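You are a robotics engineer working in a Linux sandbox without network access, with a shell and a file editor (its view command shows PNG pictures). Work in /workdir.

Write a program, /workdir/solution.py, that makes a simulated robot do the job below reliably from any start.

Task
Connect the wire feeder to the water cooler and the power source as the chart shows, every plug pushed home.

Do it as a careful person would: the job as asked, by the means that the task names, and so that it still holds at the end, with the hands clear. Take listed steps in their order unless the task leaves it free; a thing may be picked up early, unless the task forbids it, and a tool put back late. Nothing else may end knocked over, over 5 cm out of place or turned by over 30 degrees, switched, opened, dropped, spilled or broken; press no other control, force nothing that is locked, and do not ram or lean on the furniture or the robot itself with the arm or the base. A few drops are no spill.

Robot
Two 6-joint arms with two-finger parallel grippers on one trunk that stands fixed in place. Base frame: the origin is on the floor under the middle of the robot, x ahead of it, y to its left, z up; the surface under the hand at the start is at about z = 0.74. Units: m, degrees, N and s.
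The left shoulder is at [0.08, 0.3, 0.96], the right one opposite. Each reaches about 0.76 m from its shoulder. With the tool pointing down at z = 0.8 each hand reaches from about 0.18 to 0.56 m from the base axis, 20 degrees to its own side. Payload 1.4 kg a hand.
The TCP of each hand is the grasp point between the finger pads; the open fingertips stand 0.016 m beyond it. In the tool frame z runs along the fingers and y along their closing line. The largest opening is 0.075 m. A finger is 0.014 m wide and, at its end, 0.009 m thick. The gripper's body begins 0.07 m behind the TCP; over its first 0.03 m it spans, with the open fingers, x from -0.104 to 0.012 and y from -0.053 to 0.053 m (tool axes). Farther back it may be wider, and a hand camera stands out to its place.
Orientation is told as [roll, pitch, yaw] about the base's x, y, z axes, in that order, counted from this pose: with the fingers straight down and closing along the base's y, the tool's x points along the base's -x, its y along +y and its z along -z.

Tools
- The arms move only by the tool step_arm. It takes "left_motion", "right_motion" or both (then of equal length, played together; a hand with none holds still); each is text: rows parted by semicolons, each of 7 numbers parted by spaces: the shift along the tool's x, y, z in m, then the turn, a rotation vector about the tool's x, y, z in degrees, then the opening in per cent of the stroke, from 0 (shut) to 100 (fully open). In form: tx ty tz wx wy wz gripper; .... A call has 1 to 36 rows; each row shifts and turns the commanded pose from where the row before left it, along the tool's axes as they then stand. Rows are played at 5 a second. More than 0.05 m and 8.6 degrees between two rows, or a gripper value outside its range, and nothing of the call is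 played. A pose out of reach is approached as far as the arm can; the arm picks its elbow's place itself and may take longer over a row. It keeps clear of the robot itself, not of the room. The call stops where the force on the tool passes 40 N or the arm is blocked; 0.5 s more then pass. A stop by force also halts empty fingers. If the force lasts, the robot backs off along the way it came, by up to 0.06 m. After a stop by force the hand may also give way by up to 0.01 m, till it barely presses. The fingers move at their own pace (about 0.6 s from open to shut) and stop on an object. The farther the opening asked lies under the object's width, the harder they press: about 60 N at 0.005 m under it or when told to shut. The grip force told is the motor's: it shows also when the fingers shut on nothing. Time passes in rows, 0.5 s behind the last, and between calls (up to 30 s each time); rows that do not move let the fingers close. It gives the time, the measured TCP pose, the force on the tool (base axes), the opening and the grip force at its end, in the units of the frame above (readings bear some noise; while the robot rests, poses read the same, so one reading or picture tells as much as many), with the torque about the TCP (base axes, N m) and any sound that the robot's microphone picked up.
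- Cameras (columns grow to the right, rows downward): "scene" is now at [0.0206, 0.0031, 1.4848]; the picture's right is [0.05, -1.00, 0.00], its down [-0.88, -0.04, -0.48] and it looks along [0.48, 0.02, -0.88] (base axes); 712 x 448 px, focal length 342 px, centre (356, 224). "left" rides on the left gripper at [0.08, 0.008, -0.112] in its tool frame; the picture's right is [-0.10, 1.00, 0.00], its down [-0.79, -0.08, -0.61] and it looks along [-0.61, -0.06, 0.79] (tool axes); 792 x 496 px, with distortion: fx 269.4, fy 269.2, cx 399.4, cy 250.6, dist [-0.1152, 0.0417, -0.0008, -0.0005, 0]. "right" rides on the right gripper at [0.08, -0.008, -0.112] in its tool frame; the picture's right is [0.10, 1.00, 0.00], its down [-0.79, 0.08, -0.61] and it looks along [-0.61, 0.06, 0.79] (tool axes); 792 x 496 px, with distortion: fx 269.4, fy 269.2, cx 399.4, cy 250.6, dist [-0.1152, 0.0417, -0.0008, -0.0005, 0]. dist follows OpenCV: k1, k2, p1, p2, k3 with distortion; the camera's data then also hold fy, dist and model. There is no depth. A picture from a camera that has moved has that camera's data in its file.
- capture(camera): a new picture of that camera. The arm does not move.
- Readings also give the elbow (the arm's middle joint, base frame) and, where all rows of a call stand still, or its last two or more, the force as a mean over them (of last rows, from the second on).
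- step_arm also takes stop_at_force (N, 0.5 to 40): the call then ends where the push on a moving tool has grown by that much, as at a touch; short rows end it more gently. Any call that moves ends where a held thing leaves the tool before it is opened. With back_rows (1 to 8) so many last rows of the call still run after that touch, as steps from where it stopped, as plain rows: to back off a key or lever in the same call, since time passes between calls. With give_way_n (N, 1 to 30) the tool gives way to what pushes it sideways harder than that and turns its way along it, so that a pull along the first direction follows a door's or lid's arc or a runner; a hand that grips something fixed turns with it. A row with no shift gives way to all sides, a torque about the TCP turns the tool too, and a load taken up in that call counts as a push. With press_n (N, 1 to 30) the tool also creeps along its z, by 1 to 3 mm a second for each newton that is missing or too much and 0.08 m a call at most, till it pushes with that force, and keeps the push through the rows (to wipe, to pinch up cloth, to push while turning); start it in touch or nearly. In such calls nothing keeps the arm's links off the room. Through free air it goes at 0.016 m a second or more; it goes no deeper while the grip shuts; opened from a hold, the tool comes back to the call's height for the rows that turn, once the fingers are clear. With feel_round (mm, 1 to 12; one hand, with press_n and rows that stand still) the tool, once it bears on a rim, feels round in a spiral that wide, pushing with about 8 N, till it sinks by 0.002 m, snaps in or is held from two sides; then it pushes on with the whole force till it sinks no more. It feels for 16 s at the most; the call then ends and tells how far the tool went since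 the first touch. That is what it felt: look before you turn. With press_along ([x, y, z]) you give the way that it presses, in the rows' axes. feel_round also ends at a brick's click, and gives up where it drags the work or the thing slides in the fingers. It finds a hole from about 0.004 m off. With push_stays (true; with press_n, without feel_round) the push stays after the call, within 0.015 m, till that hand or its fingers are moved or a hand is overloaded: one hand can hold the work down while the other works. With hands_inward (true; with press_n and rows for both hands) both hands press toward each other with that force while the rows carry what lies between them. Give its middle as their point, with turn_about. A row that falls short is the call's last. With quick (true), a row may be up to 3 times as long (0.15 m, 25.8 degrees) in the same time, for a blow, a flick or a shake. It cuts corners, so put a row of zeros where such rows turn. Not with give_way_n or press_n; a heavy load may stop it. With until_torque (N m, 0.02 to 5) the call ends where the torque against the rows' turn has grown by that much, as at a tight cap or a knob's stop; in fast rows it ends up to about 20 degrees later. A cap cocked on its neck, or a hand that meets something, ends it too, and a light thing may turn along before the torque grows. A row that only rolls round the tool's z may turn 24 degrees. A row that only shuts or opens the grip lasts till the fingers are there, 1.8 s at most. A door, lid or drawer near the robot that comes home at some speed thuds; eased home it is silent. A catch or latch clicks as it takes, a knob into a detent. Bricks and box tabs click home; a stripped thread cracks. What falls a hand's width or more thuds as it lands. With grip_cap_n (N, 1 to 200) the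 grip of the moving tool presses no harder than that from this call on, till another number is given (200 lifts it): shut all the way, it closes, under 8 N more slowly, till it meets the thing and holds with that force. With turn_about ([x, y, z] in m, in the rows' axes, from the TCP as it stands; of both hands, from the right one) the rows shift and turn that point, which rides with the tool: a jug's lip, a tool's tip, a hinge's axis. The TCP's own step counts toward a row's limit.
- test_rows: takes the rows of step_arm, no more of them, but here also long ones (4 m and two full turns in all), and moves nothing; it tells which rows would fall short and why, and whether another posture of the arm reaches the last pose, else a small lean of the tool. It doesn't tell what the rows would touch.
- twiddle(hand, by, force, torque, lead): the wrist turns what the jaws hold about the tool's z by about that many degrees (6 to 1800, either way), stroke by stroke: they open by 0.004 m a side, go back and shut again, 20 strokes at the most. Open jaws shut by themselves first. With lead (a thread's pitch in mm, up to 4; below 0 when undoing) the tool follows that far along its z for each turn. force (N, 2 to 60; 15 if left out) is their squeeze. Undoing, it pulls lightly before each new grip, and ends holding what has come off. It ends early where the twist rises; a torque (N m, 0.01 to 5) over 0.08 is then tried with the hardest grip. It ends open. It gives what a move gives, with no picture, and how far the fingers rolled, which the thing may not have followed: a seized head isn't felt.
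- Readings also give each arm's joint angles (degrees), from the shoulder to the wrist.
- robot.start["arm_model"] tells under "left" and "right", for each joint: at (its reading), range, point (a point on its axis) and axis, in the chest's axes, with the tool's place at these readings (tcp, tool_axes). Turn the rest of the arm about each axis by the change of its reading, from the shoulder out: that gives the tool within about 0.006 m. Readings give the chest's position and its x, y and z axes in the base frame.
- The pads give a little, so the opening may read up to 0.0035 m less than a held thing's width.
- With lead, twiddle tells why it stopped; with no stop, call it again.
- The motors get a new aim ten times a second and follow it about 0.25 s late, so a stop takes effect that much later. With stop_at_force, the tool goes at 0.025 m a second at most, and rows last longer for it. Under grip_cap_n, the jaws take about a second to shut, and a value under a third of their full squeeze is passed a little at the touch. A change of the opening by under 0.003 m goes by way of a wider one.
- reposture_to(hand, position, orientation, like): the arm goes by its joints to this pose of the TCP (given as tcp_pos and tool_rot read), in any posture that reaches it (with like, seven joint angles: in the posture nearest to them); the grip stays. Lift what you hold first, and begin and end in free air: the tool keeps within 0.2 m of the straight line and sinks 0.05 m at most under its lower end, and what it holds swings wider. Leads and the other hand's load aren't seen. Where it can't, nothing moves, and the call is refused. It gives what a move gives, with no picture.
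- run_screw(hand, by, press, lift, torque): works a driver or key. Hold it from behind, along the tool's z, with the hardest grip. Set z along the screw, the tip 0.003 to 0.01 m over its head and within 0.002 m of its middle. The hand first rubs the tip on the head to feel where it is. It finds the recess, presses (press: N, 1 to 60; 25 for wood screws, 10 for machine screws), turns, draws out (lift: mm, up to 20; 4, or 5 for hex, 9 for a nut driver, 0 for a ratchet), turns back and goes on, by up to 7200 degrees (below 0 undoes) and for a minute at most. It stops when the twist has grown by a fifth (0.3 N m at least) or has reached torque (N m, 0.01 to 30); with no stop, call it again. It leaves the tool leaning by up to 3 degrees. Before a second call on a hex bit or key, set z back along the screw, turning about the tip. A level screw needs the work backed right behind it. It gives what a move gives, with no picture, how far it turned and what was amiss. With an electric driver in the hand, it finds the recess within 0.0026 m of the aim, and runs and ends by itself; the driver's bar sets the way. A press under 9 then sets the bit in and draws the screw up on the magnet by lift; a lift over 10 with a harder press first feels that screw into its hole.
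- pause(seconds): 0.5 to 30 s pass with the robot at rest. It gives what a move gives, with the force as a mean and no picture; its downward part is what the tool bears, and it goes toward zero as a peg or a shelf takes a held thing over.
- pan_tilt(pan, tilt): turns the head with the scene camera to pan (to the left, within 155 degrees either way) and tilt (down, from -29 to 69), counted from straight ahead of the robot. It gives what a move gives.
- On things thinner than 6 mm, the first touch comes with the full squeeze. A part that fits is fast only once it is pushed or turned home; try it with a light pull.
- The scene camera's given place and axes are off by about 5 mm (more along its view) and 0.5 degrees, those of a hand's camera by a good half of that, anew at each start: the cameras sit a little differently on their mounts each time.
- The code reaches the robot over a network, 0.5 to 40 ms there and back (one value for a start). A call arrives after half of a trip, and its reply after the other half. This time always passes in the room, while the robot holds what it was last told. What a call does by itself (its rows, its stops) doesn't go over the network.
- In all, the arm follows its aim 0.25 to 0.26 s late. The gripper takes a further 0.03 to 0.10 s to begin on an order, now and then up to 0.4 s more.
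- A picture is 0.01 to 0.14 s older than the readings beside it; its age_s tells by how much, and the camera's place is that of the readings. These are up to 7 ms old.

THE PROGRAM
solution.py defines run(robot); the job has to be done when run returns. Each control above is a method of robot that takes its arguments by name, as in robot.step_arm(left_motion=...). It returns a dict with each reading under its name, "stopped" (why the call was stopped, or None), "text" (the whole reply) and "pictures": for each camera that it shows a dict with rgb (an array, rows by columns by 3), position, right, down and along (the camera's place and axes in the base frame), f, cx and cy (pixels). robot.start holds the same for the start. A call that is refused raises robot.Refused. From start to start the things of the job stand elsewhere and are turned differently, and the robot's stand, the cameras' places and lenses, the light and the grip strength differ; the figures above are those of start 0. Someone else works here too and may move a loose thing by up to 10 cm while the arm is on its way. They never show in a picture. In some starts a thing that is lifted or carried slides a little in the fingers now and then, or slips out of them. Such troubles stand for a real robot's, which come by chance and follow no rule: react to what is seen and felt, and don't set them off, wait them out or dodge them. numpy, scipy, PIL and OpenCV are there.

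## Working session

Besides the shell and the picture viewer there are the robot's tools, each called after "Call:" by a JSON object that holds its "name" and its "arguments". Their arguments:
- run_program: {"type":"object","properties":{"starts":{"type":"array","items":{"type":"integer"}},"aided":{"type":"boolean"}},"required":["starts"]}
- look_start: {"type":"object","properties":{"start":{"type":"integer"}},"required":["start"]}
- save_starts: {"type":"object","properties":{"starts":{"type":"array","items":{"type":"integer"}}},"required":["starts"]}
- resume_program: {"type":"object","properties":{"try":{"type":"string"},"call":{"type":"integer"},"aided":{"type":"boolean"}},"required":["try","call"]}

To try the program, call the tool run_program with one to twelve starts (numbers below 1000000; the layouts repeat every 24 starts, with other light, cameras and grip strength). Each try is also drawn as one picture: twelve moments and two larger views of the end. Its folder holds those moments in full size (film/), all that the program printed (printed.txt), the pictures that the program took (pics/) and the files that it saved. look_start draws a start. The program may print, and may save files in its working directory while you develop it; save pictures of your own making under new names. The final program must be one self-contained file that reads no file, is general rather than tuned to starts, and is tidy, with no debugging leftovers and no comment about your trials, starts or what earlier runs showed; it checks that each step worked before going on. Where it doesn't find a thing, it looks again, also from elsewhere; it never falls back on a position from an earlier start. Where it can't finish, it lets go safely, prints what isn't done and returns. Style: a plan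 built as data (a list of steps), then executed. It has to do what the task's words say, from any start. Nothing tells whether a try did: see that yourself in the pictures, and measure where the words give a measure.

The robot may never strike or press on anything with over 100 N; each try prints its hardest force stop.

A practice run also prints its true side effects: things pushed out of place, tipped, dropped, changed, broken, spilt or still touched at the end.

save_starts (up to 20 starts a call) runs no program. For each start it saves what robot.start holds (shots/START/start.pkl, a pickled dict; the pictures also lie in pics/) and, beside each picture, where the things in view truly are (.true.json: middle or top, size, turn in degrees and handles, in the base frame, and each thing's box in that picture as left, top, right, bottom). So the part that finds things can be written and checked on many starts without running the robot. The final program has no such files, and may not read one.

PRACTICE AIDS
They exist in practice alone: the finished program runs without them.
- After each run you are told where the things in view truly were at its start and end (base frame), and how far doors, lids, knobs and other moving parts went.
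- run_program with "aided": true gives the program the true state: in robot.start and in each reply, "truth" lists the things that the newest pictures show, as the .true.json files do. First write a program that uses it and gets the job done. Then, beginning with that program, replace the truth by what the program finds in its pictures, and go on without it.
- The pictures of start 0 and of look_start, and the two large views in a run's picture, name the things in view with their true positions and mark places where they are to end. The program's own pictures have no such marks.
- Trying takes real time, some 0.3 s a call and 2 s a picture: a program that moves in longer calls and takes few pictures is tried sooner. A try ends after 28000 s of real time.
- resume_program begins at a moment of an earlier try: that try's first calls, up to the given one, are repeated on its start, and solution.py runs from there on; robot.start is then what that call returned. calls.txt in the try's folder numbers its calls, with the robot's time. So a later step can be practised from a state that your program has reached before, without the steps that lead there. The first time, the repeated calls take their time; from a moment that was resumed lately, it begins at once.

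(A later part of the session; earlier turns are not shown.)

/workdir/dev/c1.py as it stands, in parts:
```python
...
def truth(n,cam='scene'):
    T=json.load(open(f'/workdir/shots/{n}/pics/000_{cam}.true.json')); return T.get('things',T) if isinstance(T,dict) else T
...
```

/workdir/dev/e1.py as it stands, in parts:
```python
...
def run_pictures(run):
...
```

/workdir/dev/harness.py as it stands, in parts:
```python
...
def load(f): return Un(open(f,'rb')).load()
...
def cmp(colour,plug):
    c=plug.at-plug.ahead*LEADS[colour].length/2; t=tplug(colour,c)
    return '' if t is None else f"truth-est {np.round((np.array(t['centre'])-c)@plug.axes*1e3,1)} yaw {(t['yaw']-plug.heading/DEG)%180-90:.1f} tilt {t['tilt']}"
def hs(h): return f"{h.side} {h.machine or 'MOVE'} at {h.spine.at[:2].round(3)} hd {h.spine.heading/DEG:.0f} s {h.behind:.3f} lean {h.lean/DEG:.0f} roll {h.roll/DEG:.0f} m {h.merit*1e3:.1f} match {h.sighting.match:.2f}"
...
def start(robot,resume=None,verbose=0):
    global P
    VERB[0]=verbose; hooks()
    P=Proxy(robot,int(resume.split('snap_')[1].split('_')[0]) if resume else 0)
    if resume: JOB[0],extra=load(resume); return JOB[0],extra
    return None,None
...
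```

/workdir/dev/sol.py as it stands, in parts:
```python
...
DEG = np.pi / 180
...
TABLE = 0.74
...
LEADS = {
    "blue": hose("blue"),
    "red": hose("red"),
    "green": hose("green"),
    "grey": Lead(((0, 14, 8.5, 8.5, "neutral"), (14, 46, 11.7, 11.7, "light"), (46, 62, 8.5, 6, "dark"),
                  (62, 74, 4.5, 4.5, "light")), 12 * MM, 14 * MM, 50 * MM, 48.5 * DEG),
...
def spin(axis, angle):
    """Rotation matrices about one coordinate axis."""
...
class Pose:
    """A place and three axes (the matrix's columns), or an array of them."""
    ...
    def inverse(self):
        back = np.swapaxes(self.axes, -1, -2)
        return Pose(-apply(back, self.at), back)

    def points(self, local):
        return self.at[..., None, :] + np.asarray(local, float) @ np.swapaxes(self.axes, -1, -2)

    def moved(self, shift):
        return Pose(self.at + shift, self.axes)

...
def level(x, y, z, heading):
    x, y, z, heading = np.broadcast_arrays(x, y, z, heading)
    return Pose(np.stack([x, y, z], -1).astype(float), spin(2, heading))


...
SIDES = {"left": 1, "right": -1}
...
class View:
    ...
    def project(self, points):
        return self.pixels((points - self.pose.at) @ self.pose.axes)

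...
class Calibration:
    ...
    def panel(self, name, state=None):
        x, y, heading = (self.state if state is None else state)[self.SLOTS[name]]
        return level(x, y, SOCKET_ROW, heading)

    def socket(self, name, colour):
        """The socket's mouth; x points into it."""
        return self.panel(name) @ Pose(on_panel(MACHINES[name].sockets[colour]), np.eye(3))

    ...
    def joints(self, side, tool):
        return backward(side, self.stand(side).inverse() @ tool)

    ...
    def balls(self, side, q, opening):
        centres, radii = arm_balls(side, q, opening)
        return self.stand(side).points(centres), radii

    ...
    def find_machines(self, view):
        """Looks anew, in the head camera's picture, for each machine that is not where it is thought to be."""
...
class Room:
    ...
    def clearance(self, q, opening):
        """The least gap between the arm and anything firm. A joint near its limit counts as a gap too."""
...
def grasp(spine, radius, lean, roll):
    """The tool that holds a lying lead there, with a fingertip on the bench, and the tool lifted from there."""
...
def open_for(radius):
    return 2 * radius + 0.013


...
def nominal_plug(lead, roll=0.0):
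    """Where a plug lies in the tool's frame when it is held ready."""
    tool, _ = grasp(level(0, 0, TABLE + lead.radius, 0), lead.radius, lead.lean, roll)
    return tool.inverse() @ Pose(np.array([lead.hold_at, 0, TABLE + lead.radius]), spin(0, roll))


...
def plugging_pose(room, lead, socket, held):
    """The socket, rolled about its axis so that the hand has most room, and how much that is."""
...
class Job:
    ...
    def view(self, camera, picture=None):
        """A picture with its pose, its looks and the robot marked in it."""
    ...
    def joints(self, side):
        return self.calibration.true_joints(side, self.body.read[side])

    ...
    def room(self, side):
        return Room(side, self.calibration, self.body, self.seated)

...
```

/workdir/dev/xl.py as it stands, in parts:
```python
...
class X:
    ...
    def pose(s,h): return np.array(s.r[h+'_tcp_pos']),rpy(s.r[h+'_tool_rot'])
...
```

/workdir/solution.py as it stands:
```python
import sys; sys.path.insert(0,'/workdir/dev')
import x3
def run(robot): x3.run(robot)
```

```bash
cd /workdir; cat dev/lay.py; python3 dev/lay.py; cat dev/e1.py; sed -n 1,75p src/p3_calib.py
```

```text
import sys; sys.path.insert(0,'/workdir/dev')
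from e1 import *
for n in range(24):
    st=true_state(n); T={}
    for cam in('scene','left','right'):
        for t in truth(n,cam): T[(t['name'],tuple(np.round(t.get('centre',[0]),2)))]=t
    import pickle
    class R: pass
    r=R(); r.start=pickle.load(open(f'/workdir/shots/{n}/start.pkl','rb')); job=Job(r); C=job.calibration; C.find_machines(job.view('scene',r.start['pictures']['scene']))
    F=C.panel('feeder'); I=F.inverse(); s=f'{n:2d} F {F.at[0]:.2f} {F.at[1]:+.2f} {F.heading/DEG:+3.0f} |'
    for m in('cooler','power'):
        p=I@C.panel(m); s+=f' {-p.at[0]*100:+2.0f} {p.at[1]*100:+3.0f} {p.heading/DEG:+3.0f} |'
    for c in('blue','green','red','grey','black'):
        ps=sorted([I.points([k[1]])[0] for k in T if k[0]==c+' plug'],key=lambda p:-p[1]); s+=' '+c[:2]+' '+' '.join(f'{-p[0]*100:.0f}/{p[1]*100:+.0f}' for p in ps)
    print(s)
 0 F 0.50 +0.05  +1 | +6 +25  -2 | +5 -28 -17 | bl 12/+35 13/-15 gr 16/+8 19/-42 re 14/+39 20/-10 gr 26/+7 26/-43 bl 32/+23 34/-30
 1 F 0.51 -0.03  +1 | +1 +27  -1 | +2 -28  -0 | bl 8/+38 7/-11 gr 14/+15 16/-35 re 14/+30 18/-19 gr 21/+23 21/-27 bl 26/+29 28/-23
 2 F 0.48 -0.12  -0 | +0 +25  +2 | -1 -30 -12 | bl 1/+41 3/-8 gr 12/+10 12/-40 re 11/+37 16/-13 gr 18/+13 18/-38 bl 20/+26 24/-26
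 3 F 0.46 -0.01  +2 | -3 +26  -2 | -4 -26 -21 | bl 13/+31 2/-17 gr 16/+48 6/-1 re 4/+23 21/-24 gr 16/+25 13/-25 bl 23/+14 24/-38
 4 F 0.54 -0.06  +1 | -0 +27  -1 | +1 -27 -11 | bl 11/+37 2/-12 gr 4/+11 9/-38 re 17/+31 10/-19 gr 20/+8 17/-42 bl 24/+18 26/-34
 5 F 0.48 -0.07  -0 | +0 +25  -1 | -1 -26 -17 | bl 8/+35 5/-14 gr 2/+19 10/-30 re 17/+33 16/-16 gr 19/+10 15/-40 bl 23/+20 23/-33
 6 F 0.52 +0.08  +3 | +4 +26  -3 | +6 -26  -8 | bl 4/+42 5/-8 gr 6/+9 16/-41 re 24/+34 17/-16 gr 2/+9 25/-34 bl 28/+20 29/-33
 7 F 0.54 +0.04  -3 | -1 +26  -1 | -0 -28  +5 | bl 13/+45 5/-4 gr 12/+9 3/-41 re 17/+28 13/-21 gr 20/+10 18/-41 bl 26/+19 23/-34
 8 F 0.53 +0.01  +0 | -2 +25  +3 | -4 -28  -7 | bl 4/+36 4/-13 gr 21/+20 5/-27 re 11/+29 13/-21 gr 8/+10 22/-39 bl 25/+29 22/-23
 9 F 0.48 -0.02  +3 | -1 +26  -3 | +0 -27 -17 | bl 8/+49 5/-2 gr 11/+10 13/-40 re 17/+35 14/-14 gr 18/+16 19/-34 bl 23/+16 25/-36
10 F 0.53 -0.07  -1 | -2 +27  +1 | -3 -28  -3 | bl 2/+7 11/-42 gr 11/+15 3/-34 re 14/+31 26/-16 gr 19/+23 13/-27 bl 24/+14 23/-38
11 F 0.54 -0.07  +3 | -1 +26  -4 | +2 -26  -6 | bl -3/+44 4/-5 gr 1/+20 10/-28 re 14/+28 6/-21 gr 18/+16 21/-34 bl 25/+17 26/-35
12 F 0.45 +0.36 +45 | -1 +25  +1 | -1 -28  -8 | bl 14/+42 3/-7 gr 2/+5 7/-44 re 15/+27 7/-21 gr 21/+13 24/-38 bl 20/-25
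13 F 0.53 +0.03  -4 | +3 +25  +6 | +2 -28  -1 | bl 9/+41 6/-9 gr 11/+13 13/-37 re 18/+32 15/-18 gr 22/+13 18/-37 bl 26/+28 24/-24
14 F 0.45 +0.03  +1 | -0 +26  -1 | +0 -28  +1 | bl 4/+29 7/-21 gr 4/+4 7/-46 re 16/+34 14/-15 gr 20/+14 24/-36 bl 18/+25 15/-27
15 F 0.53 -0.07  -0 | -2 +26  -1 | +1 -28  +4 | bl 15/+48 1/-0 gr 9/+13 8/-37 re 3/+21 8/-28 gr 19/+21 13/-29 bl 25/+14 22/-38
16 F 0.54 -0.07  +3 | -2 +26  -2 | -1 -27  -3 | bl 3/+31 9/-19 gr 12/+15 11/-34 re 17/+48 16/-1 gr 16/+14 21/-36 bl 26/+30 27/-22
17 F 0.49 -0.02  -2 | +2 +25  +6 | -6 -28 -13 | bl 4/+47 6/-2 gr 12/+16 2/-33 re 12/+40 17/-9 gr 21/+15 18/-35 bl 27/+19 24/-33
18 F 0.50 -0.06  +0 | +0 +26  -0 | +1 -29  -6 | bl -3/+44 9/-4 gr 13/+16 10/-34 re 14/+29 14/-20 gr 23/+18 18/-31 bl 25/+28 26/-24
19 F 0.51 +0.09  +1 | +3 +25  -1 | +1 -28  -2 | bl -4/+48 7/+0 gr 15/+11 12/-39 re 17/+32 15/-17 gr 23/+18 19/-33 bl 24/+28 28/-24
20 F 0.48 -0.07  +1 | +0 +24  +1 | -0 -27 -13 | bl -3/+47 2/-3 gr 10/+16 7/-34 re 13/+32 13/-17 gr 20/+22 16/-28 bl 25/+26 24/-26
21 F 0.54 -0.06  -1 | +2 +25  +1 | -2 -27  +2 | bl 9/+35 3/-15 gr 4/+7 6/-42 re 14/+42 13/-7 gr 22/+11 16/-39 bl 24/+28 23/-24
22 F 0.48 +0.04  -5 | +6 +25  +2 | -0 -29  +1 | bl 16/+37 6/-13 gr 12/+7 11/-41 re 20/+21 15/-28 gr 14/+8 29/-40 bl 36/+25 2/-14
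23 F 0.54 -0.10  -4 | +3 +25  +4 | -11 -34  -9 | bl 1/+45 6/-4 gr 11/+9 6/-40 re 15/+41 17/-8 gr 22/+17 17/-33 bl 24/+29 23/-24
"""true camera poses of a run's hand pictures, with the machines at their true places"""
import sys,glob,json,os; sys.path.insert(0,'/workdir/dev')
from c1 import *
def run_pictures(run):
    d=glob.glob(f'/workdir/runs/{run}*')[0]; L=pickle.load(open(d+'/log.pkl','rb'))
    files=[f for f in sorted(glob.glob(d+'/pics/*.png'),key=lambda f:int(os.path.basename(f).split('_')[0])) if not os.path.basename(f).startswith('000')]
    last=None; out=[]; i=0
    for n,name,kw,r in L:
        if 'left_tcp_pos' in r: last=r
        if name=='capture':
            f=files[i]; i+=1; p=json.load(open(f[:-4]+'.json')); p['rgb']=np.array(Image.open(f).convert('RGB'))
            out.append((n,kw['camera'],p,last,r.get('truth'),f))
    return d,out
def true_state(n):
    st=np.zeros(9)
    for cam in('scene','left','right'):
      for th in truth(n,cam):
        for i,(m,k) in enumerate((('cooler','water cooler'),('feeder','wire feeder'),('power','power source'))):
            if th['name']==k:
                a=(th['yaw']+90)*DEG; p=np.array(th['centre'][:2])-(th['size'][1]/2-(0.014 if m=='power' else 0))*np.array([np.cos(a),np.sin(a)]); st[3*i:3*i+3]=[*p,a]
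    return st
if __name__=='__main__':
    run=sys.argv[1]; d,pics=run_pictures(run); n0=int(d.split('start')[1])
    import harness
    job=harness.load(sorted(glob.glob(d+'/snap_*.pkl'))[-1])[0]; C=job.calibration
    st=true_state(n0%24); print('est',C.state[:9].round(3),'true',st.round(3))
    base=C.state.copy(); k=[i for i in (0,3,6) if st[i]]; off=np.mean([st[i:i+2]-base[i:i+2] for i in k],0); base[[0,3,6]]+=off[0]; base[[1,4,7]]+=off[1]
    res=[]
    for n,cam,p,r,tr,f in pics:
        if cam=='scene': continue
        read=Pose(np.array(r[cam+'_tcp_pos']),rpy(r[cam+'_tool_rot'])); v=View(cam,p)
        C.state=base.copy(); C.state[21:24]=0; C.state[30:33]=0
        C.covariance=np.diag(np.square([0.0007,0.0007,0.15*DEG]*3+[1e-4]*6+([1.5*DEG]*3+[2.5*DEG]*3+[0.004]*3)*2))
        v.pose=C.camera(v); v.mark_trunk(); v.mark_hand(C.mount[cam],r[cam+'_opening']); v.classify()
        ok=C.update(v,v.robot,True)
        tool=v.pose@C.mount[cam].inverse(); q=backward(cam,read); dq=backward(cam,tool)-q
        tv=turn_vector(tool.axes@read.axes.T)/DEG; print(n,cam[0],int(ok),'rot',np.round(tv,1),'q',np.round(q/DEG).astype(int),'dq',np.round(dq/DEG,1),'dp',np.round((tool.at-read.at)*1e3),round(r[cam+'_opening'],3))
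        if ok: res.append((n,cam,q,dq,r[cam+'_opening']))
    pickle.dump(res,open(f'/workdir/dev/e1_{run}.pkl','wb'))
# ------------------------------------------------------------------------------ machines and calibration


def panel_edges(design):
    """The dark-to-bright edges on a front panel, as pairs of points in the panel's frame."""
    def circle(u, v, radius, count):
        angle = 2 * np.pi * (np.arange(count)[:, None] + [0, 0.01]) / count
        return on_panel(np.stack([u + radius * np.cos(angle), v + radius * np.sin(angle)], -1))

    def line(*corners):
        return outline(on_panel(corners), 8 * MM)

    across, low, high = design.screws
    edges = [circle(u, v, RING_RADIUS / MM, 24) for u, v in design.sockets.values()]
    edges += [circle(u, v, 3.3, 8) for u in (-across, across) for v in (low, high)]
    edges += [line((a, c), (b, c), (b, d), (a, d), (a, c)) for a, b, c, d in design.prints]
    a, b, c, _ = design.band
    edges.append(line((a, c), (b, c)))
    if design.paint:
        edges.append(line((a, c), (b, c), (b, -39), (a, -39), (a, c))[round((b - a) / 8):])
    return np.vstack(edges)


def panel_probes(design, from_above):
    """Points on a machine, in its panel's frame, by the look that they have."""
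    probes = {look: [] for look in ("blue", "red", "green", "ink", "paper")}
    for colour, place in design.sockets.items():
        if colour != "grey":
            probes[colour if colour != "black" else "ink"] += list(on_panel(place + grid((-9, 9), (-9, 9))))
    a, b, c, d = design.band
    probes["ink"] += list(on_panel(grid(np.linspace(a + 6, b - 6, 6), [c + 3, d - 3])))
    probes["paper"] += list(on_panel(grid(np.linspace(a + 15, b - 15, 5), [-29])))
    probes["paper"] += list(on_panel(grid([a + 8, b - 8], [30, 70])))
    if from_above and design.paint:
        half = design.width / 2 - 0.02
        probes[design.paint] += list(grid((0.02, 0.08, 0.14), (-half, half), [design.top - SOCKET_ROW]))
    return {look: np.array(points) for look, points in probes.items() if points}


EDGES = {name: panel_edges(design) for name, design in MACHINES.items()}


def machine_match(view, name, evidence, panels):
    """How much the picture looks like a machine with its panel at these poses in the camera's frame."""
    total = 0
    for look, points in panel_probes(MACHINES[name], view.camera == "scene").items():
        uv, inside = view.pixels(panels.points(points))
        total = total + (sample(evidence[look], uv) * inside).sum(-1)
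    return total


class Calibration:
    """A Kalman filter for the machines' places and for the errors of the cameras and the joints.

    An arm's errors are those of its six joints, and that of its hand's place in the first posture.
    """

    SLOTS = {"cooler": slice(0, 3), "feeder": slice(3, 6), "power": slice(6, 9), "scene": slice(9, 15),
             "left": slice(15, 24), "right": slice(24, 33)}
    MACHINE_SPREAD = [0.02, 0.02, 5 * DEG]
    SCENE_SPREAD = [0.004, 0.004, 0.008, 0.6 * DEG, 0.6 * DEG, 0.6 * DEG]
    ARM_SAG = [0, 0.5 * DEG, 0.7 * DEG, 0, 0, 0, 0.001, 0, -0.002]
    ARM_SPREAD = [0.5 * DEG, 0.5 * DEG, 0.6 * DEG, 3 * DEG, 2 * DEG, 3.5 * DEG, 0.003, 0.003, 0.003]
    ARM_TILT = spin(1, -0.9 * DEG)
    PICTURE_SPREAD = [0.0012] * 3 + [0.35 * DEG] * 3
    MOUNT_SPREAD = np.array([0.003, 0.003, 0.005, 0.2 * DEG, 0.2 * DEG, 0.2 * DEG])

    def __init__(self, first_tools, mounts):
        self.first_tool = dict(first_tools)
        self.first_joints = {side: backward(side, tool) for side, tool in first_tools.items()}
        self.told_mount, self.mount = dict(mounts), dict(mounts)
        self.state = np.r_[np.zeros(15), self.ARM_SAG * 2]
        self.covariance = np.diag(np.square(self.MACHINE_SPREAD * 3 + self.SCENE_SPREAD + self.ARM_SPREAD * 2))

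    def panel(self, name, state=None):
```

```bash
cd /workdir; cat > dev/tw.py <<'E'
import sys; sys.path.insert(0,'/workdir/dev')
from e1 import *
import pickle
def setup(n):
    T={}
    for cam in('scene','left','right'):
        for t in truth(n,cam): T[(t['name'],tuple(np.round(t.get('centre',[0]),2)))]=t
    class R: pass
    r=R(); r.start=pickle.load(open(f'/workdir/shots/{n}/start.pkl','rb')); job=Job(r); C=job.calibration; C.find_machines(job.view('scene',r.start['pictures']['scene']))
    I=C.panel('feeder').inverse(); plugs={}
    for c,lead in LEADS.items():
        ps=sorted([t for k,t in T.items() if k[0]==c+' plug'],key=lambda t:-I.points([t['centre']])[0][1])
        if len(ps)==2:
            a,b=[np.array(t['centre']) for t in ps]; h=np.arctan2(*(a-b)[[1,0]])
            plugs[c]=[level(*a,h)@level(lead.length/2,0,0,0),level(*b,h+np.pi)@level(lead.length/2,0,0,0)]
    rooms={s:job.room(s) for s in SIDES}
    for r in rooms.values(): r.far_centres=r.far_centres+10
    return job,C,plugs,rooms
def pair(C,rooms,tools,op):
    q={s:C.joints(s,tools[s]) for s in SIDES}; g={s:rooms[s].clearance(q[s],op) for s in SIDES}
    B={s:C.balls(s,np.nan_to_num(q[s]),op) for s in SIDES}
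    d=(np.linalg.norm(B['left'][0][:,None,:,None]-B['right'][0][None,:,None,:],axis=-1)-B['left'][1][:,None]-B['right'][1]).min((2,3))
    ok=(g['left'][:,None]>0.002)&(g['right']>0.002)
    return g['left'].max(),g['right'].max(),np.where(ok,d,-1)
if __name__=='__main__':
  rolls=np.arange(-30,31,15)*DEG
  for n in range(24):
    job,C,plugs,rooms=setup(n); s=f'{n:2d} y{C.panel("feeder").at[1]:+.2f}'
    for c,lead in LEADS.items():
        if c not in plugs: s+=' |    -     '; continue
        tools={sd:grasp(p@level(-lead.hold_at,0,0,0),lead.radius,lead.lean,rolls)[0] for sd,p in zip(SIDES,plugs[c])}
        gl,gr,d=pair(C,rooms,tools,open_for(lead.radius))
        f=lambda gl,gr,d:('L' if gl<0.002 else '')+('R' if gr<0.002 else '') or f'{d.max()*100:.0f}'
        socks=sorted([C.socket(m,c) for m,_ in CHART[c]],key=lambda k:-(C.panel('feeder').inverse()@k).at[1])
        t2={sd:(k@Pose(np.zeros(3),spin(0,rolls))).moved(lead.pin*k.ahead)@nominal_plug(lead).inverse() for sd,k in zip(SIDES,socks)}
        s+=f' | {c[:3]} {f(gl,gr,d):>3} {f(*pair(C,rooms,t2,open_for(lead.radius))):>3}'
    print(s)
E
python3 dev/tw.py
```

```text
 0 y+0.05 | blu   R  15 | red   R  14 | gre   L  14 | gre   L  13 | bla  LR   R
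 1 y-0.03 | blu   R  15 | red  LR  14 | gre   L  17 | gre   L  15 | bla  LR   R
 2 y-0.12 | blu  LR  13 | red  LR  11 | gre   L  17 | gre   L  15 | bla   L   R
 3 y-0.01 | blu  LR  14 | red   R  12 | gre   R   R | gre  LR  11 | bla   L   R
 4 y-0.06 | blu  LR  15 | red   L  14 | gre   L  14 | gre   L  13 | bla   L   R
 5 y-0.07 | blu  LR  13 | red  LR  12 | gre  LR  13 | gre   L  11 | bla   L   R
 6 y+0.08 | blu  LR  15 | red   R  14 | gre  LR  14 | gre  LR  13 | bla  LR   R
 7 y+0.04 | blu   R  14 | red   R  13 | gre   L  17 | gre   L  16 | bla   L   R
 8 y+0.01 | blu   R  13 | red   R  11 | gre   L  16 | gre   L  14 | bla  16   R
 9 y-0.02 | blu   R  14 | red  LR  13 | gre   L  14 | gre   L  12 | bla   L   R
10 y-0.07 | blu   L  15 | red   R  14 | gre   L  16 | gre   L  14 | bla   L   R
11 y-0.07 | blu  LR  15 | red   L  13 | gre   L  14 | gre   L  13 | bla   L   R
12 y+0.36 | blu   R  LR | red  LR   R | gre  LR   R | gre   L   R |    -     
13 y+0.03 | blu   R  13 | red   R  11 | gre  LR  16 | gre   L  15 | bla   R   R
14 y+0.03 | blu  LR  14 | red   R  13 | gre   L  17 | gre   L  15 | bla  LR   R
15 y-0.07 | blu   R  14 | red   L  13 | gre   L  17 | gre   L  15 | bla   L   R
16 y-0.07 | blu  LR  14 | red   R  13 | gre   L  15 | gre   L  13 | bla   L   R
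17 y-0.02 | blu   R  13 | red   R  11 | gre   L  15 | gre   L  13 | bla   L   R
18 y-0.06 | blu  LR  15 | red  LR  13 | gre   L  16 | gre   L  15 | bla   L   R
19 y+0.09 | blu  LR  14 | red   R  13 | gre   L  16 | gre   L  15 | bla   R   R
20 y-0.07 | blu  LR  12 | red  LR  11 | gre   L  13 | gre   L  12 | bla   L   R
21 y-0.06 | blu  LR  13 | red   R  12 | gre   L  16 | gre   L  15 | bla   L   R
22 y+0.04 | blu   R  14 | red   R  13 | gre   L  17 | gre  LR  16 | bla   L   R
23 y-0.10 | blu  LR  13 | red   R  12 | gre   L  22 | gre   L  21 | bla   L   R
```

```bash
cd /workdir; cat > dev/tl.py <<'E'
import sys,glob,re; sys.path.insert(0,'/workdir/dev')
import harness as H; from harness import *
for d in sorted(glob.glob('runs/01[4-8]*')):
    if not glob.glob(d+'/log.pkl'): continue
    L=pickle.load(open(d+'/log.pkl','rb')); out=[]
    for f in sorted(glob.glob(d+'/snap_*_step.pkl')):
        try: job,colour=H.load(f)
        except Exception as e: continue
        n=int(f.split('snap_')[1][:3]); ms=[m for c,m in job.seated if c==colour]
        if len(ms)!=1: continue
        tr=next((r['truth'] for k,name,kw,r in L if k>n and name=='capture' and 'truth' in r),None)
        if tr is None: continue
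        S=job.calibration.socket(ms[0],colour)
        ps=[t for t in tr if t['name']==colour+' plug' and np.linalg.norm(np.array(t['centre'])-S.at)>0.06]
        out.append(colour+'/'+ms[0][0]+' '+(' '.join('%.0f %.0f z%.0f yaw %.0f'%(*(S.inverse().points([t['centre']])[0][:2]*[-100,100]),(t['centre'][2]-TABLE)*1e3,(t['yaw']+90-S.heading/DEG)%180) for t in ps) or 'HANG'))
    print(d[5:],' | '.join(out))
E
python3 dev/tl.py; python3 - <<'E'
import sys; sys.path.insert(0,'/workdir/dev')
from tw import *
for n in (1,2,7):
    job,C,plugs,rooms=setup(n)
    for side in SIDES:
      for m in('feeder','power'):
        mouth,gap=plugging_pose(rooms[side],LEADS['black'],C.socket(m,'black'),nominal_plug(LEADS['black'])); print(n,side,m,round(np.arcsin(mouth.axes[2,1])/DEG),round(gap*1e3,1))
E
sed -n 75,112p src/p3_calib.py
```

```text
014_start1 
014_start2 
014_start3 
014_start4 
015_start1 blue/f 17 39 z9 yaw 82 | green/p 14 39 z9 yaw 61 | red/c 16 -38 z9 yaw 100
015_start2 blue/c 11 -37 z10 yaw 46
015_start3 blue/f 1 -31 z9 yaw 118
015_start4 green/p 14 39 z9 yaw 74 | blue/c 18 -39 z17 yaw 100
015_start5 green/f 9 -37 z9 yaw 118 | blue/f 14 -38 z10 yaw 105 | red/c 20 -36 z9 yaw 94
015_start7 green/f 19 -37 z9 yaw 105
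016_start7 
017_start1 
017_start4 
017_start5 
017_start7 
018_start1 green/f 21 -38 z9 yaw 89 | grey/f 24 -31 z12 yaw 100
018_start13 green/f 16 -37 z9 yaw 106 | grey/f 25 -36 z12 yaw 87 | black/f HANG
018_start2 green/f 16 -39 z9 yaw 99 | grey/f 21 -35 z12 yaw 99
018_start5 green/f 8 -36 z9 yaw 122 | grey/f 17 -37 z12 yaw 103
018_start7 green/f 17 -38 z9 yaw 98 | grey/f 20 -36 z12 yaw 100 | black/f HANG
018_start9 green/f 18 -38 z9 yaw 98 | grey/f 24 -35 z12 yaw 92 | black/f HANG
1 left feeder 0 9.7
1 left power 0 -1000.0
1 right feeder 0 9.7
1 right power 45 13.4
2 left feeder -15 9.7
2 left power 0 -1000.0
2 right feeder 0 9.7
2 right power 45 13.4
7 left feeder 0 9.7
7 left power 0 -1000.0
7 right feeder 0 9.7
7 right power 45 13.4
    def panel(self, name, state=None):
        x, y, heading = (self.state if state is None else state)[self.SLOTS[name]]
        return level(x, y, SOCKET_ROW, heading)

    def socket(self, name, colour):
        """The socket's mouth; x points into it."""
        return self.panel(name) @ Pose(on_panel(MACHINES[name].sockets[colour]), np.eye(3))

    def stand(self, side, state=None):
        """The frame in which an arm's model holds."""
        error = (self.state if state is None else state)[self.SLOTS[side]]
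        hand = forward(side, self.first_joints[side] + error[:6]).at
        return Pose(self.first_tool[side].at + error[6:] - self.ARM_TILT @ hand, self.ARM_TILT)

    def true_joints(self, side, read, state=None):
        return backward(side, read) + (self.state if state is None else state)[self.SLOTS[side]][:6]

    def read_joints(self, side, q):
        return q - self.state[self.SLOTS[side]][:6]

    def tool(self, side, q, state=None):
        return self.stand(side, state) @ forward(side, q)

    def joints(self, side, tool):
        return backward(side, self.stand(side).inverse() @ tool)

    def true_tool(self, side, read, state=None):
        return self.tool(side, self.true_joints(side, read, state), state)

    def read_tool(self, side, tool):
        return forward(side, self.read_joints(side, self.joints(side, tool)))

    def balls(self, side, q, opening):
        centres, radii = arm_balls(side, q, opening)
        return self.stand(side).points(centres), radii

    def camera(self, view, state=None):
        side = view.camera
```

```bash
cd /workdir; grep -H "hold black" runs/01[4-7]*/log.txt | cut -c6-120 | head -20; sed -n 112,135p src/p3_calib.py
```

```text
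017_start1/log.txt:[135 184s] hold black left feeder at [ 0.228 -0.239] hd -92 s 0.062 lean 46 roll 0 m 13.7 match 
017_start4/log.txt:[165 206s] hold black right power at [ 0.277 -0.386] hd -93 s 0.062 lean 46 roll 0 m 15.3 match 
017_start5/log.txt:[99 132s] hold black right power at [ 0.246 -0.372] hd -90 s 0.062 lean 46 roll 0 m 15.9 match 0
017_start5/log.txt:[108 150s] hold black right power at [ 0.247 -0.372] hd -89 s 0.062 lean 46 roll 0 m 16.0 match 
017_start7/log.txt:[106 142s] hold black right power at [ 0.287 -0.266] hd -89 s 0.062 lean 46 roll -22 m 11.1 matc
017_start7/log.txt:[115 162s] hold black left feeder at [ 0.284 -0.268] hd -90 s 0.062 lean 46 roll 0 m 5.4 match 0
        side = view.camera
        if side == "scene":
            return view.read.nudged((self.state if state is None else state)[self.SLOTS[side]])
        return self.true_tool(side, view.read @ self.told_mount[side].inverse(), state) @ self.mount[side]

    def fit_mount(self, view, opening):
        """Finds where a hand's camera really sits from the outline of its open fingers."""
        finger = outline(FINGER_OUTLINE + [0, opening / 2, 0], 3.5 * MM)
        edges = np.vstack([finger[:, ::-1], finger * [1, -1, 1]])
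        told = self.told_mount[view.camera]

        def edges_at(x):
            mount = told.nudged(x)
            return (edges - mount.at) @ mount.axes

        fits = [fit_edges(view, edges_at, np.diag(self.MOUNT_SPREAD ** -2), np.r_[x, y, 0, 0, 0, 0], (8, 6, 4, 3, 2))
                for x, y in grid((-0.002, 0.002), (-0.002, 0.002))]
        x, _, matched, _ = max(fits, key=lambda fit: fit[2])
        if matched > 0.6 * len(edges):
            self.mount[view.camera] = told.nudged(x)
        return matched > 0.6 * len(edges)

    def find_machines(self, view):
        """Looks anew, in the head camera's picture, for each machine that is not where it is thought to be."""
```

```bash
cd /workdir; ls runs/018_start9/film runs/018_start9/pics | head -100 | tr '\n' ' '; ls runs/018_start9 | grep -v snap
```

```text
runs/018_start9/film: 00_0s.png 01_21s.png 02_53s.png 03_75s.png 04_95s.png 05_122s.png 06_156s.png 07_187s.png 08_214s.png 09_245s.png 10_308s.png 11_327s.png  runs/018_start9/pics: 000_left.json 000_left.png 000_right.json 000_right.png 000_scene.json 000_scene.png 004_scene.json 004_scene.png 006_left.json 006_left.png 010_right.json 010_right.png 013_scene.json 013_scene.png 014_scene.json 014_scene.png 017_right.json 017_right.png 024_right.json 024_right.png 027_left.json 027_left.png 055_scene.json 055_scene.png 058_right.json 058_right.png 064_scene.json 064_scene.png 067_right.json 067_right.png 074_right.json 074_right.png 077_left.json 077_left.png 106_scene.json 106_scene.png 108_right.json 108_right.png 111_scene.json 111_scene.png 113_right.json 113_right.png 120_right.json 120_right.png 123_left.json 123_left.png 139_scene.json 139_scene.png 141_right.json 141_right.png 144_scene.json 144_scene.png 146_right.json 146_right.png 152_scene.json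 152_scene.png 154_right.json 154_right.png 160_scene.json 160_scene.png 162_right.json 162_right.png 168_scene.json 168_scene.png 170_right.json 170_right.png 176_scene.json 176_scene.png 178_right.json 178_right.png 185_right.json 185_right.png 200_scene.json 200_scene.png 202_right.json 202_right.png 204_scene.json 204_scene.png 206_right.json 206_right.png 208_scene.json 208_scene.png 210_right.json 210_right.png 212_scene.json calls.txt
film
film.png
log.pkl
log.txt
pics
printed.txt
solution.py
```

```bash
cd /workdir; grep -n -A22 "def boxes" src/p3_calib.py; python3 - <<'E'
from PIL import Image
fs=['runs/018_start9/film/10_308s.png','runs/018_start9/pics/185_right.png','runs/018_start9/pics/200_scene.png','runs/018_start9/pics/178_right.png']
ims=[Image.open(f).convert('RGB') for f in fs]; print([i.size for i in ims])
g=Image.new('RGB',(1584,992))
for i,im in enumerate(ims): g.paste(im.resize((792,496)),(792*(i%2),496*(i//2)))
g.save('dev/g.png')
E
```

```text
220:    def boxes(self, seated):
221-        """The machines with their handles and knobs, and the plugs that sit in them."""
222-        boxes = []
223-        for colour, name in seated:
224-            lead = LEADS[colour]
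225-            boxes.append(Box(self.socket(name, colour), (lead.pin - lead.length, -lead.radius, -lead.radius),
226-                             (0, lead.radius, lead.radius)))
227-        for name, design in MACHINES.items():
228-            panel, half, top = self.panel(name), design.width / 2, design.top - SOCKET_ROW
229-            boxes.append(Box(panel, (0, -half, -0.1), (design.depth, half, top)))
230-            boxes.append(Box(panel, (0.04, -0.015, top), (design.depth - 0.04, 0.015, top + 0.045)))
231-            for knob in on_panel(design.knobs) if design.knobs else ():
232-                boxes.append(Box(panel, knob - [0.022, 0.017, 0.017], knob + [0, 0.017, 0.017]))
233-        return boxes
234-
235-
[(640, 400), (792, 496), (712, 448), (792, 496)]
```

View /workdir/dev/g.png

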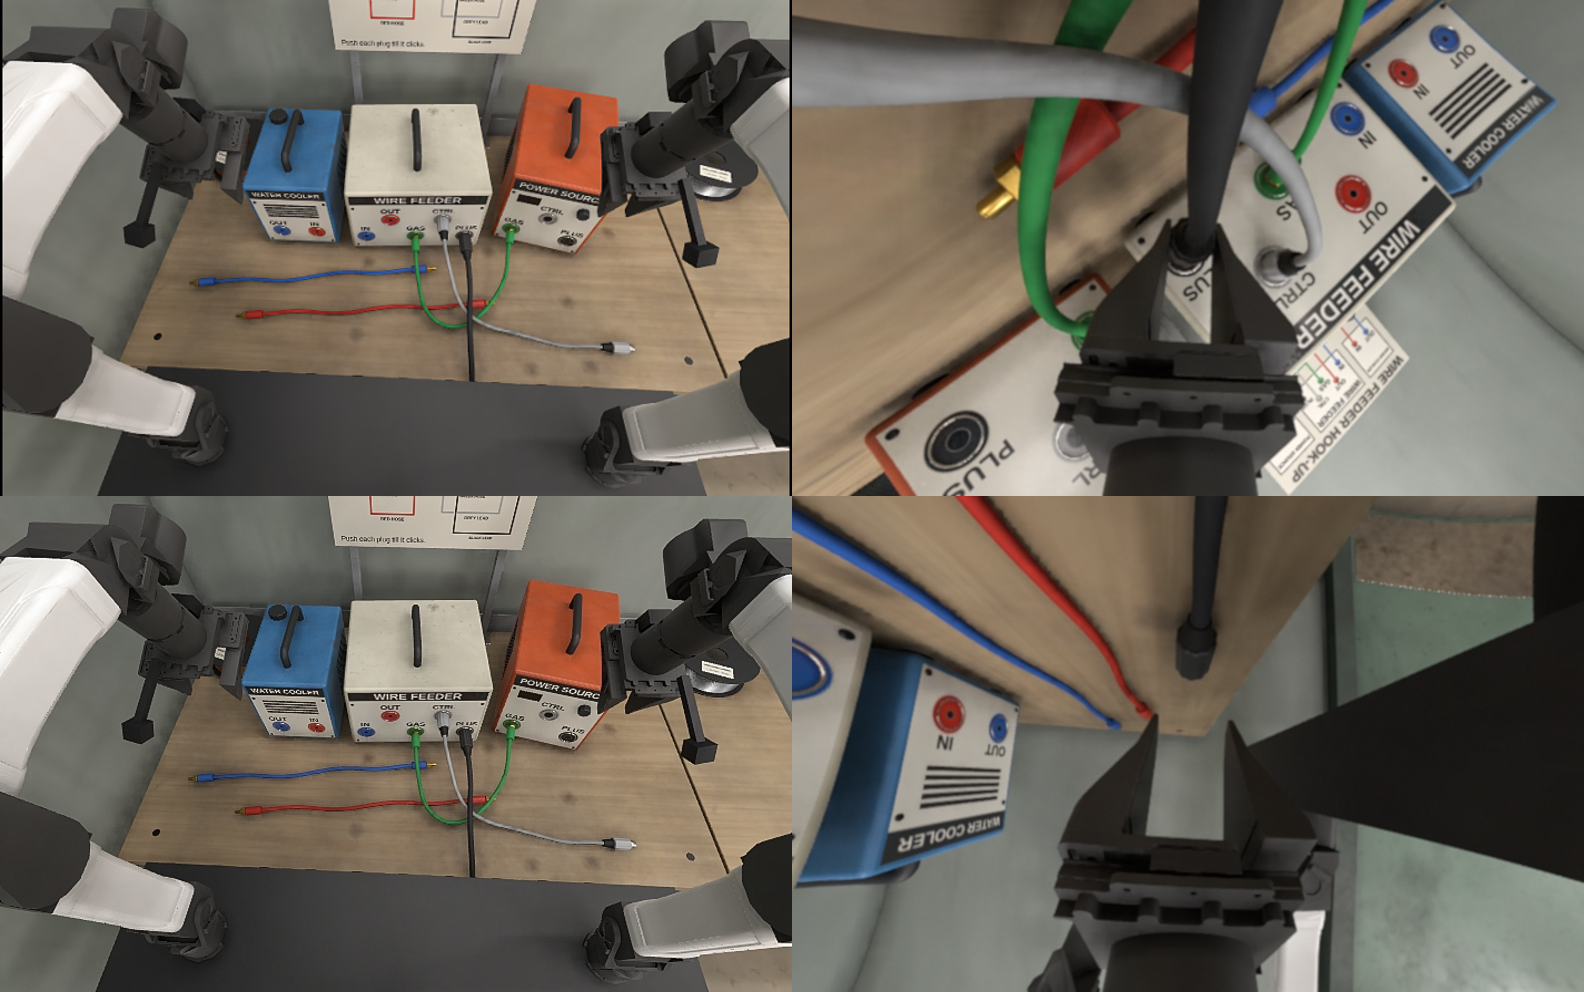

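```bash
cd /workdir; grep -H "in hand" runs/01[4-7]*/log.txt | sed 's/runs.//; s/.log.txt//; s/truth-est/T/; s/in hand//' | cut -c1-150; grep -H "left the tool\|leaves\|slip" runs/01*/log.txt | cut -c1-200 | head
```

```text
015_start1:[19 41s]  [-1.3  0.  -1.2] seen [0. 0. 0.] [0. 0. 0.] T [1.7 0.9 0.5] yaw 17.9 tilt 95 op 0.0161
015_start1:[54 94s]  [-0.6  0.  -0.1] seen [0. 0. 0.] [0. 0. 0.] T [ 3.1  0.9 -0.7] yaw 10.9 tilt 90 op 0.0161
015_start1:[89 140s]  [-1.1  0.  -0.4] seen [0. 0. 0.] [0. 0. 0.] T [ 3.7  0.8 -0.8] yaw -1.5 tilt 90 op 0.0158
015_start1:[111 174s]  [0.4 0.  0.2] seen [0. 0. 0.] [0. 0. 0.] T [ 2.6 -0.3 -0.6] yaw -58.3 tilt 90 op 0.016
015_start1:[145 235s]  [-6.9  0.  -6.1] seen [0. 0. 0.] [0. 0. 0.] T [ 0.2  1.4 -0.8] yaw -9.2 tilt 88 op 0.0157
015_start1:[167 271s]  [-3.4  0.  -2. ] seen [0. 0. 0.] [0. 0. 0.] T [-0.6 -0.3 -0.1] yaw -0.2 tilt 90 op 0.016
015_start1:[213 347s]  [-8.1  0.  -7.3] seen [0. 0. 0.] [0. 0. 0.] T [-6.9  1.   3.9] yaw 2.7 tilt 88 op 0.0161
015_start2:[19 43s]  [-3.9 -0.  -2.2] seen [0. 0. 0.] [0. 0. 0.] T [ 5.3  2.1 -2.3] yaw -0.7 tilt 89 op 0.0158
015_start2:[56 95s]  [-0.7 -0.   0.5] seen [0. 0. 0.] [0. 0. 0.] T [ 7.8  0.3 -2. ] yaw -0.4 tilt 90 op 0.0159
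015_start2:[90 147s]  [-5.8  0.  -6.8] seen [0. 0. 0.] [0. 0. 0.] T [-0.9  0.6  5. ] yaw 1.5 tilt 89 op 0.0161
015_start2:[127 197s]  [-3.8  0.  -2.8] seen [0. 0. 0.] [0. 0. 0.] T [-12.5   0.5   6.4] yaw 2.6 tilt 89 op 0.0164
015_start2:[207 322s]  [-0.6  0.   0.1] seen [0. 0. 0.] [0. 0. 0.] T [-12.7  -0.6   7. ] yaw -5.8 tilt 91 op 0.0161
015_start3:[19 41s]  [-6.7  0.  -8.1] seen [0. 0. 0.] [0. 0. 0.] T [-5.3  4.3 -2.2] yaw -1.4 tilt 86 op 0.0155
015_start3:[74 130s]  [ -6.2   0.  -10.6] seen [0. 0. 0.] [0. 0. 0.] T [-7.  -1.1  1. ] yaw 2.0 tilt 91 op 0.016
015_start3:[103 183s]  [-3.1  0.  -7. ] seen [0. 0. 0.] [0. 0. 0.] T [ 1.3 -1.4 -1.7] yaw -2.4 tilt 90 op 0.0157
015_start3:[158 287s]  [-8.4  0.  -8. ] seen [0. 0. 0.] [0. 0. 0.] T [ 2.4 -1.8 -0.7] yaw -9.6 tilt 86 op 0.0159
015_start3:[219 390s]  [-0.6  0.  -0.5] seen [0. 0. 0.] [0. 0. 0.] T [ 0.7 -2.   0.2] yaw 69.1 tilt 86 op 0.016
015_start4:[19 40s]  [-2.4 -0.  -0.9] seen [0. 0. 0.] [0. 0. 0.] T [ 4.5 -2.9 -1.6] yaw -0.3 tilt 91 op 0.0157
015_start4:[68 108s]  [-0.7  0.  -0.7] seen [0. 0. 0.] [0. 0. 0.] T [ 2.3 -2.9 -0.1] yaw -1.3 tilt 91 op 0.016
015_start4:[108 160s]  [-0.5  0.  -1.1] seen [0. 0. 0.] [0. 0. 0.] T [ 2.4 -1.6  0.2] yaw -0.4 tilt 90 op 0.016
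015_start4:[155 228s]  [-1.6  0.   0.5] seen [0. 0. 0.] [0. 0. 0.] T [ 1.9 -2.1 -0.4] yaw 1.0 tilt 90 op 0.0155
015_start4:[195 279s]  [-1.7  0.  -1.6] seen [0. 0. 0.] [0. 0. 0.] T [-0.1 -1.   0.1] yaw 0.8 tilt 90 op 0.0162
015_start4:[217 313s]  [-3.7  0.  -0.4] seen [0. 0. 0.] [0. 0. 0.] T [-0.6 -0.7 -0.4] yaw 0.2 tilt 88 op 0.0156
015_start4:[239 348s]  [-6.5  0.  -7.1] seen [0. 0. 0.] [0. 0. 0.] T [-8.2 -1.7  5.4] yaw 1.0 tilt 86 op 0.0162
015_start4:[322 481s]  [-3.1  0.  -5.4] seen [0. 0. 0.] [0. 0. 0.] T [-19.   -1.1   9.5] yaw 0.2 tilt 89 op 0.0165
015_start4:[389 587s]  [-8.  0. -9.] seen [0. 0. 0.] [0. 0. 0.] T [ 0.6  0.3 -1.3] yaw 3.0 tilt 92 op 0.0153
015_start4:[429 642s]  [-1.7  0.  -0.5] seen [0. 0. 0.] [0. 0. 0.] T [-2.3 -0.4 -0.2] yaw 0.9 tilt 91 op 0.0159
015_start5:[29 61s]  [-2.7 -0.  -2.2] seen [0. 0. 0.] [0. 0. 0.] T [ 5.3  1.1 -0. ] yaw -5.2 tilt 92 op 0.0161
015_start5:[53 96s]  [-1.2  0.  -2.1] seen [0. 0. 0.] [0. 0. 0.] T [ 4.8 -0.   1.2] yaw -2.8 tilt 91 op 0.0158
015_start5:[92 148s]  [-9.8  0.  -9.3] seen [0. 0. 0.] [0. 0. 0.] T [ 2.4 -0.2 -1.3] yaw 2.5 tilt 87 op 0.0154
015_start5:[138 215s]  [-8.5  0.  -9. ] seen [0. 0. 0.] [0. 0. 0.] T [ 2.4 -0.1 -1.7] yaw -1.3 tilt 90 op 0.0159
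015_start5:[158 251s]  [-3.4  0.  -1. ] seen [0. 0. 0.] [0. 0. 0.] T [ 4.6 -0.6  0.3] yaw 4.3 tilt 92 op 0.0162
015_start5:[212 333s]  [-2.7  0.  -1.4] seen [0. 0. 0.] [0. 0. 0.] T [ 1.4 -1.3  2. ] yaw -29.9 tilt 82 op 0.0158
015_start5:[239 374s]  [-3.2  0.  -1.5] seen [0. 0. 0.] [0. 0. 0.] T [ 3.4 -0.5 -0.5] yaw -1.0 tilt 90 op 0.016
015_start7:[19 43s]  [-1.4  0.  -0.9] seen [0. 0. 0.] [0. 0. 0.] T [1.8 1.3 7.5] yaw 69.4 tilt 121 op 0.016
015_start7:[58 96s]  [-1.6  0.  -1.3] seen [0. 0. 0.] [0. 0. 0.] T [ 2.9  1.1 -0.5] yaw 0.7 tilt 90 op 0.0157
015_start7:[97 148s]  [-4.5  0.  -7.5] seen [0. 0. 0.] [0. 0. 0.] T [12.1  2.   3.6] yaw 7.7 tilt 92 op 0.0158
015_start7:[155 233s]  [-1.9  0.  -1.6] seen [0. 0. 0.] [0. 0. 0.] T [-3.8 -0.6  3.5] yaw 5.7 tilt 96 op 0.0162
015_start7:[247 374s]  [-1.4  0.  -1.1] seen [0. 0. 0.] [0. 0. 0.] T [-5.   0.   4.2] yaw 5.6 tilt 97 op 0.0161
015_start7:[327 493s]  [0.  0.  1.4] seen [0. 0. 0.] [0. 0. 0.] T [-5.  -1.3  3.7] yaw 5.8 tilt 97 op 0.0159
015_start7:[409 623s]  [-3.5  0.   0.8] seen [0. 0. 0.] [0. 0. 0.] T [-4.2 -1.6  2.6] yaw 4.9 tilt 95 op 0.0162
runs/015_start2/log.txt:[79 129s]    | stopped in row 3 (right hand): the held thing left the tool; the commanded pose is now the measured one
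runs/015_start2/log.txt:[79 129s] !! The blue lead: the right arm stopped: stopped in row 3 (right hand): the held thing left the tool; the commanded pose is now the measured one
runs/015_start2/log.txt:[302 468s]    | stopped in row 1 (right hand): the held thing left the tool; the commanded pose is now the measured one
runs/015_start2/log.txt:[302 468s] !! The blue lead: the right arm stopped: stopped in row 1 (right hand): the held thing left the tool; the commanded pose is now the measured one
runs/015_start5/log.txt:[18 39s]    | stopped in row 1 (right hand): the held thing left the tool; the commanded pose is now the measured one
runs/015_start5/log.txt:[18 39s] !! The green lead: the right arm stopped: stopped in row 1 (right hand): the held thing left the tool; the commanded pose is now the measured one
```

```bash
cd /workdir; cat > dev/w2.py <<'E'
import sys; sys.path.insert(0,'/workdir/dev')
from e1 import *
import harness as H
def samples(pat='018*'):
    for d in sorted(glob.glob('/workdir/runs/'+pat)):
        _,pics=run_pictures(os.path.basename(d)+'/../'+os.path.basename(d)+'/.') if 0 else run_pictures(os.path.basename(d)+'/')
        for f in sorted(glob.glob(d+'/snap_*_watch.pkl')):
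            n=int(f.split('snap_')[1][:3]); job,(side,pose,plug)=H.load(f)
            _,cam,p,r,tr,_=[x for x in pics if x[0]==n][0]
            v=job.view(cam,p); v.pose=pose; colour=job.hold.colour; lead=LEADS[colour]; c=plug.at-plug.ahead*lead.length/2
            t=min([t for t in tr if t['name']==colour+' plug'],key=lambda t:np.linalg.norm(t['centre']-c))
            yield os.path.basename(d)[4:]+f' {n}',job,v,plug,lead,t,p['rgb']
if __name__=='__main__':
    from PIL import ImageDraw
    ims=[]
    for name,job,v,plug,lead,t,rgb in samples():
        uv,_=v.project(plug.points([(-0.025,0,0),(0,0,0)])); u,w=uv[0]
        im=Image.fromarray(rgb).crop((int(u)-60,int(w)-50,int(u)+60,int(w)+50)).resize((240,200),Image.BICUBIC); D=ImageDraw.Draw(im); D.text((2,2),name+' %.2f'%np.linalg.norm(v.pose.at-plug.at),fill=(255,255,0))
        a=(uv[1]-[int(u)-60,int(w)-50]+.5)*2; D.ellipse([*(a-2),*(a+2)],outline=(255,0,255)); ims.append(im)
    g=Image.new('RGB',(240*7,200*((len(ims)+6)//7)))
    for i,im in enumerate(ims): g.paste(im,(240*(i%7),200*(i//7)))
    g.save('/workdir/dev/g.png')
E
python3 dev/w2.py
```

```text
Traceback (most recent call last):
  File "/workdir/dev/w2.py", line 16, in <module>
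    for name,job,v,plug,lead,t,rgb in samples():
                                      ~~~~~~~^^
  File "/workdir/dev/w2.py", line 6, in samples
    _,pics=run_pictures(os.path.basename(d)+'/../'+os.path.basename(d)+'/.') if 0 else run_pictures(os.path.basename(d)+'/')
                                                                                       ~~~~~~~~~~~~^^^^^^^^^^^^^^^^^^^^^^^^^
  File "/workdir/dev/e1.py", line 5, in run_pictures
    d=glob.glob(f'/workdir/runs/{run}*')[0]; L=pickle.load(open(d+'/log.pkl','rb'))
                                                           ~~~~^^^^^^^^^^^^^^^^^^^
NotADirectoryError: [Errno 20] Not a directory: '/workdir/runs/018_start1/snap_045_look.pkl/log.pkl'
```

View /workdir/dev/g.png

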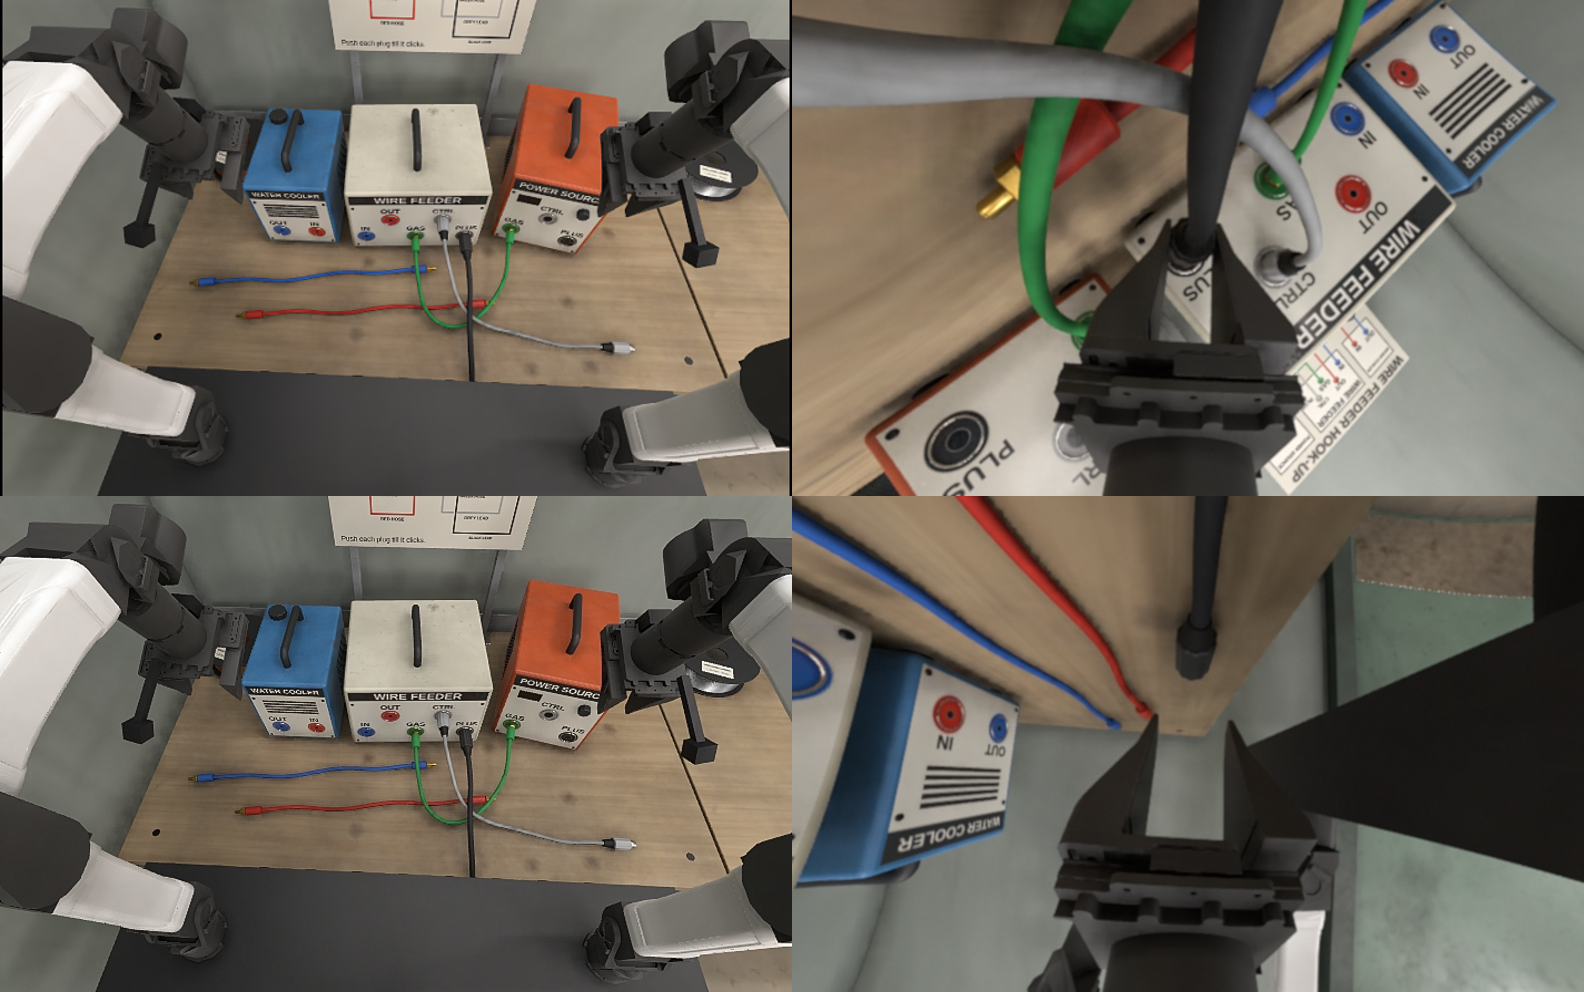

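```bash
cd /workdir; sed -i "s#d=glob.glob(f'/workdir/runs/{run}\*')\[0\]#d=sorted(glob.glob(f'/workdir/runs/{run}*'))[0]#" dev/e1.py; sed -i "s#_,pics=run_pictures.*#_,pics=run_pictures(os.path.basename(d))#" dev/w2.py; python3 dev/w2.py && echo ok
```

```text
ok
```

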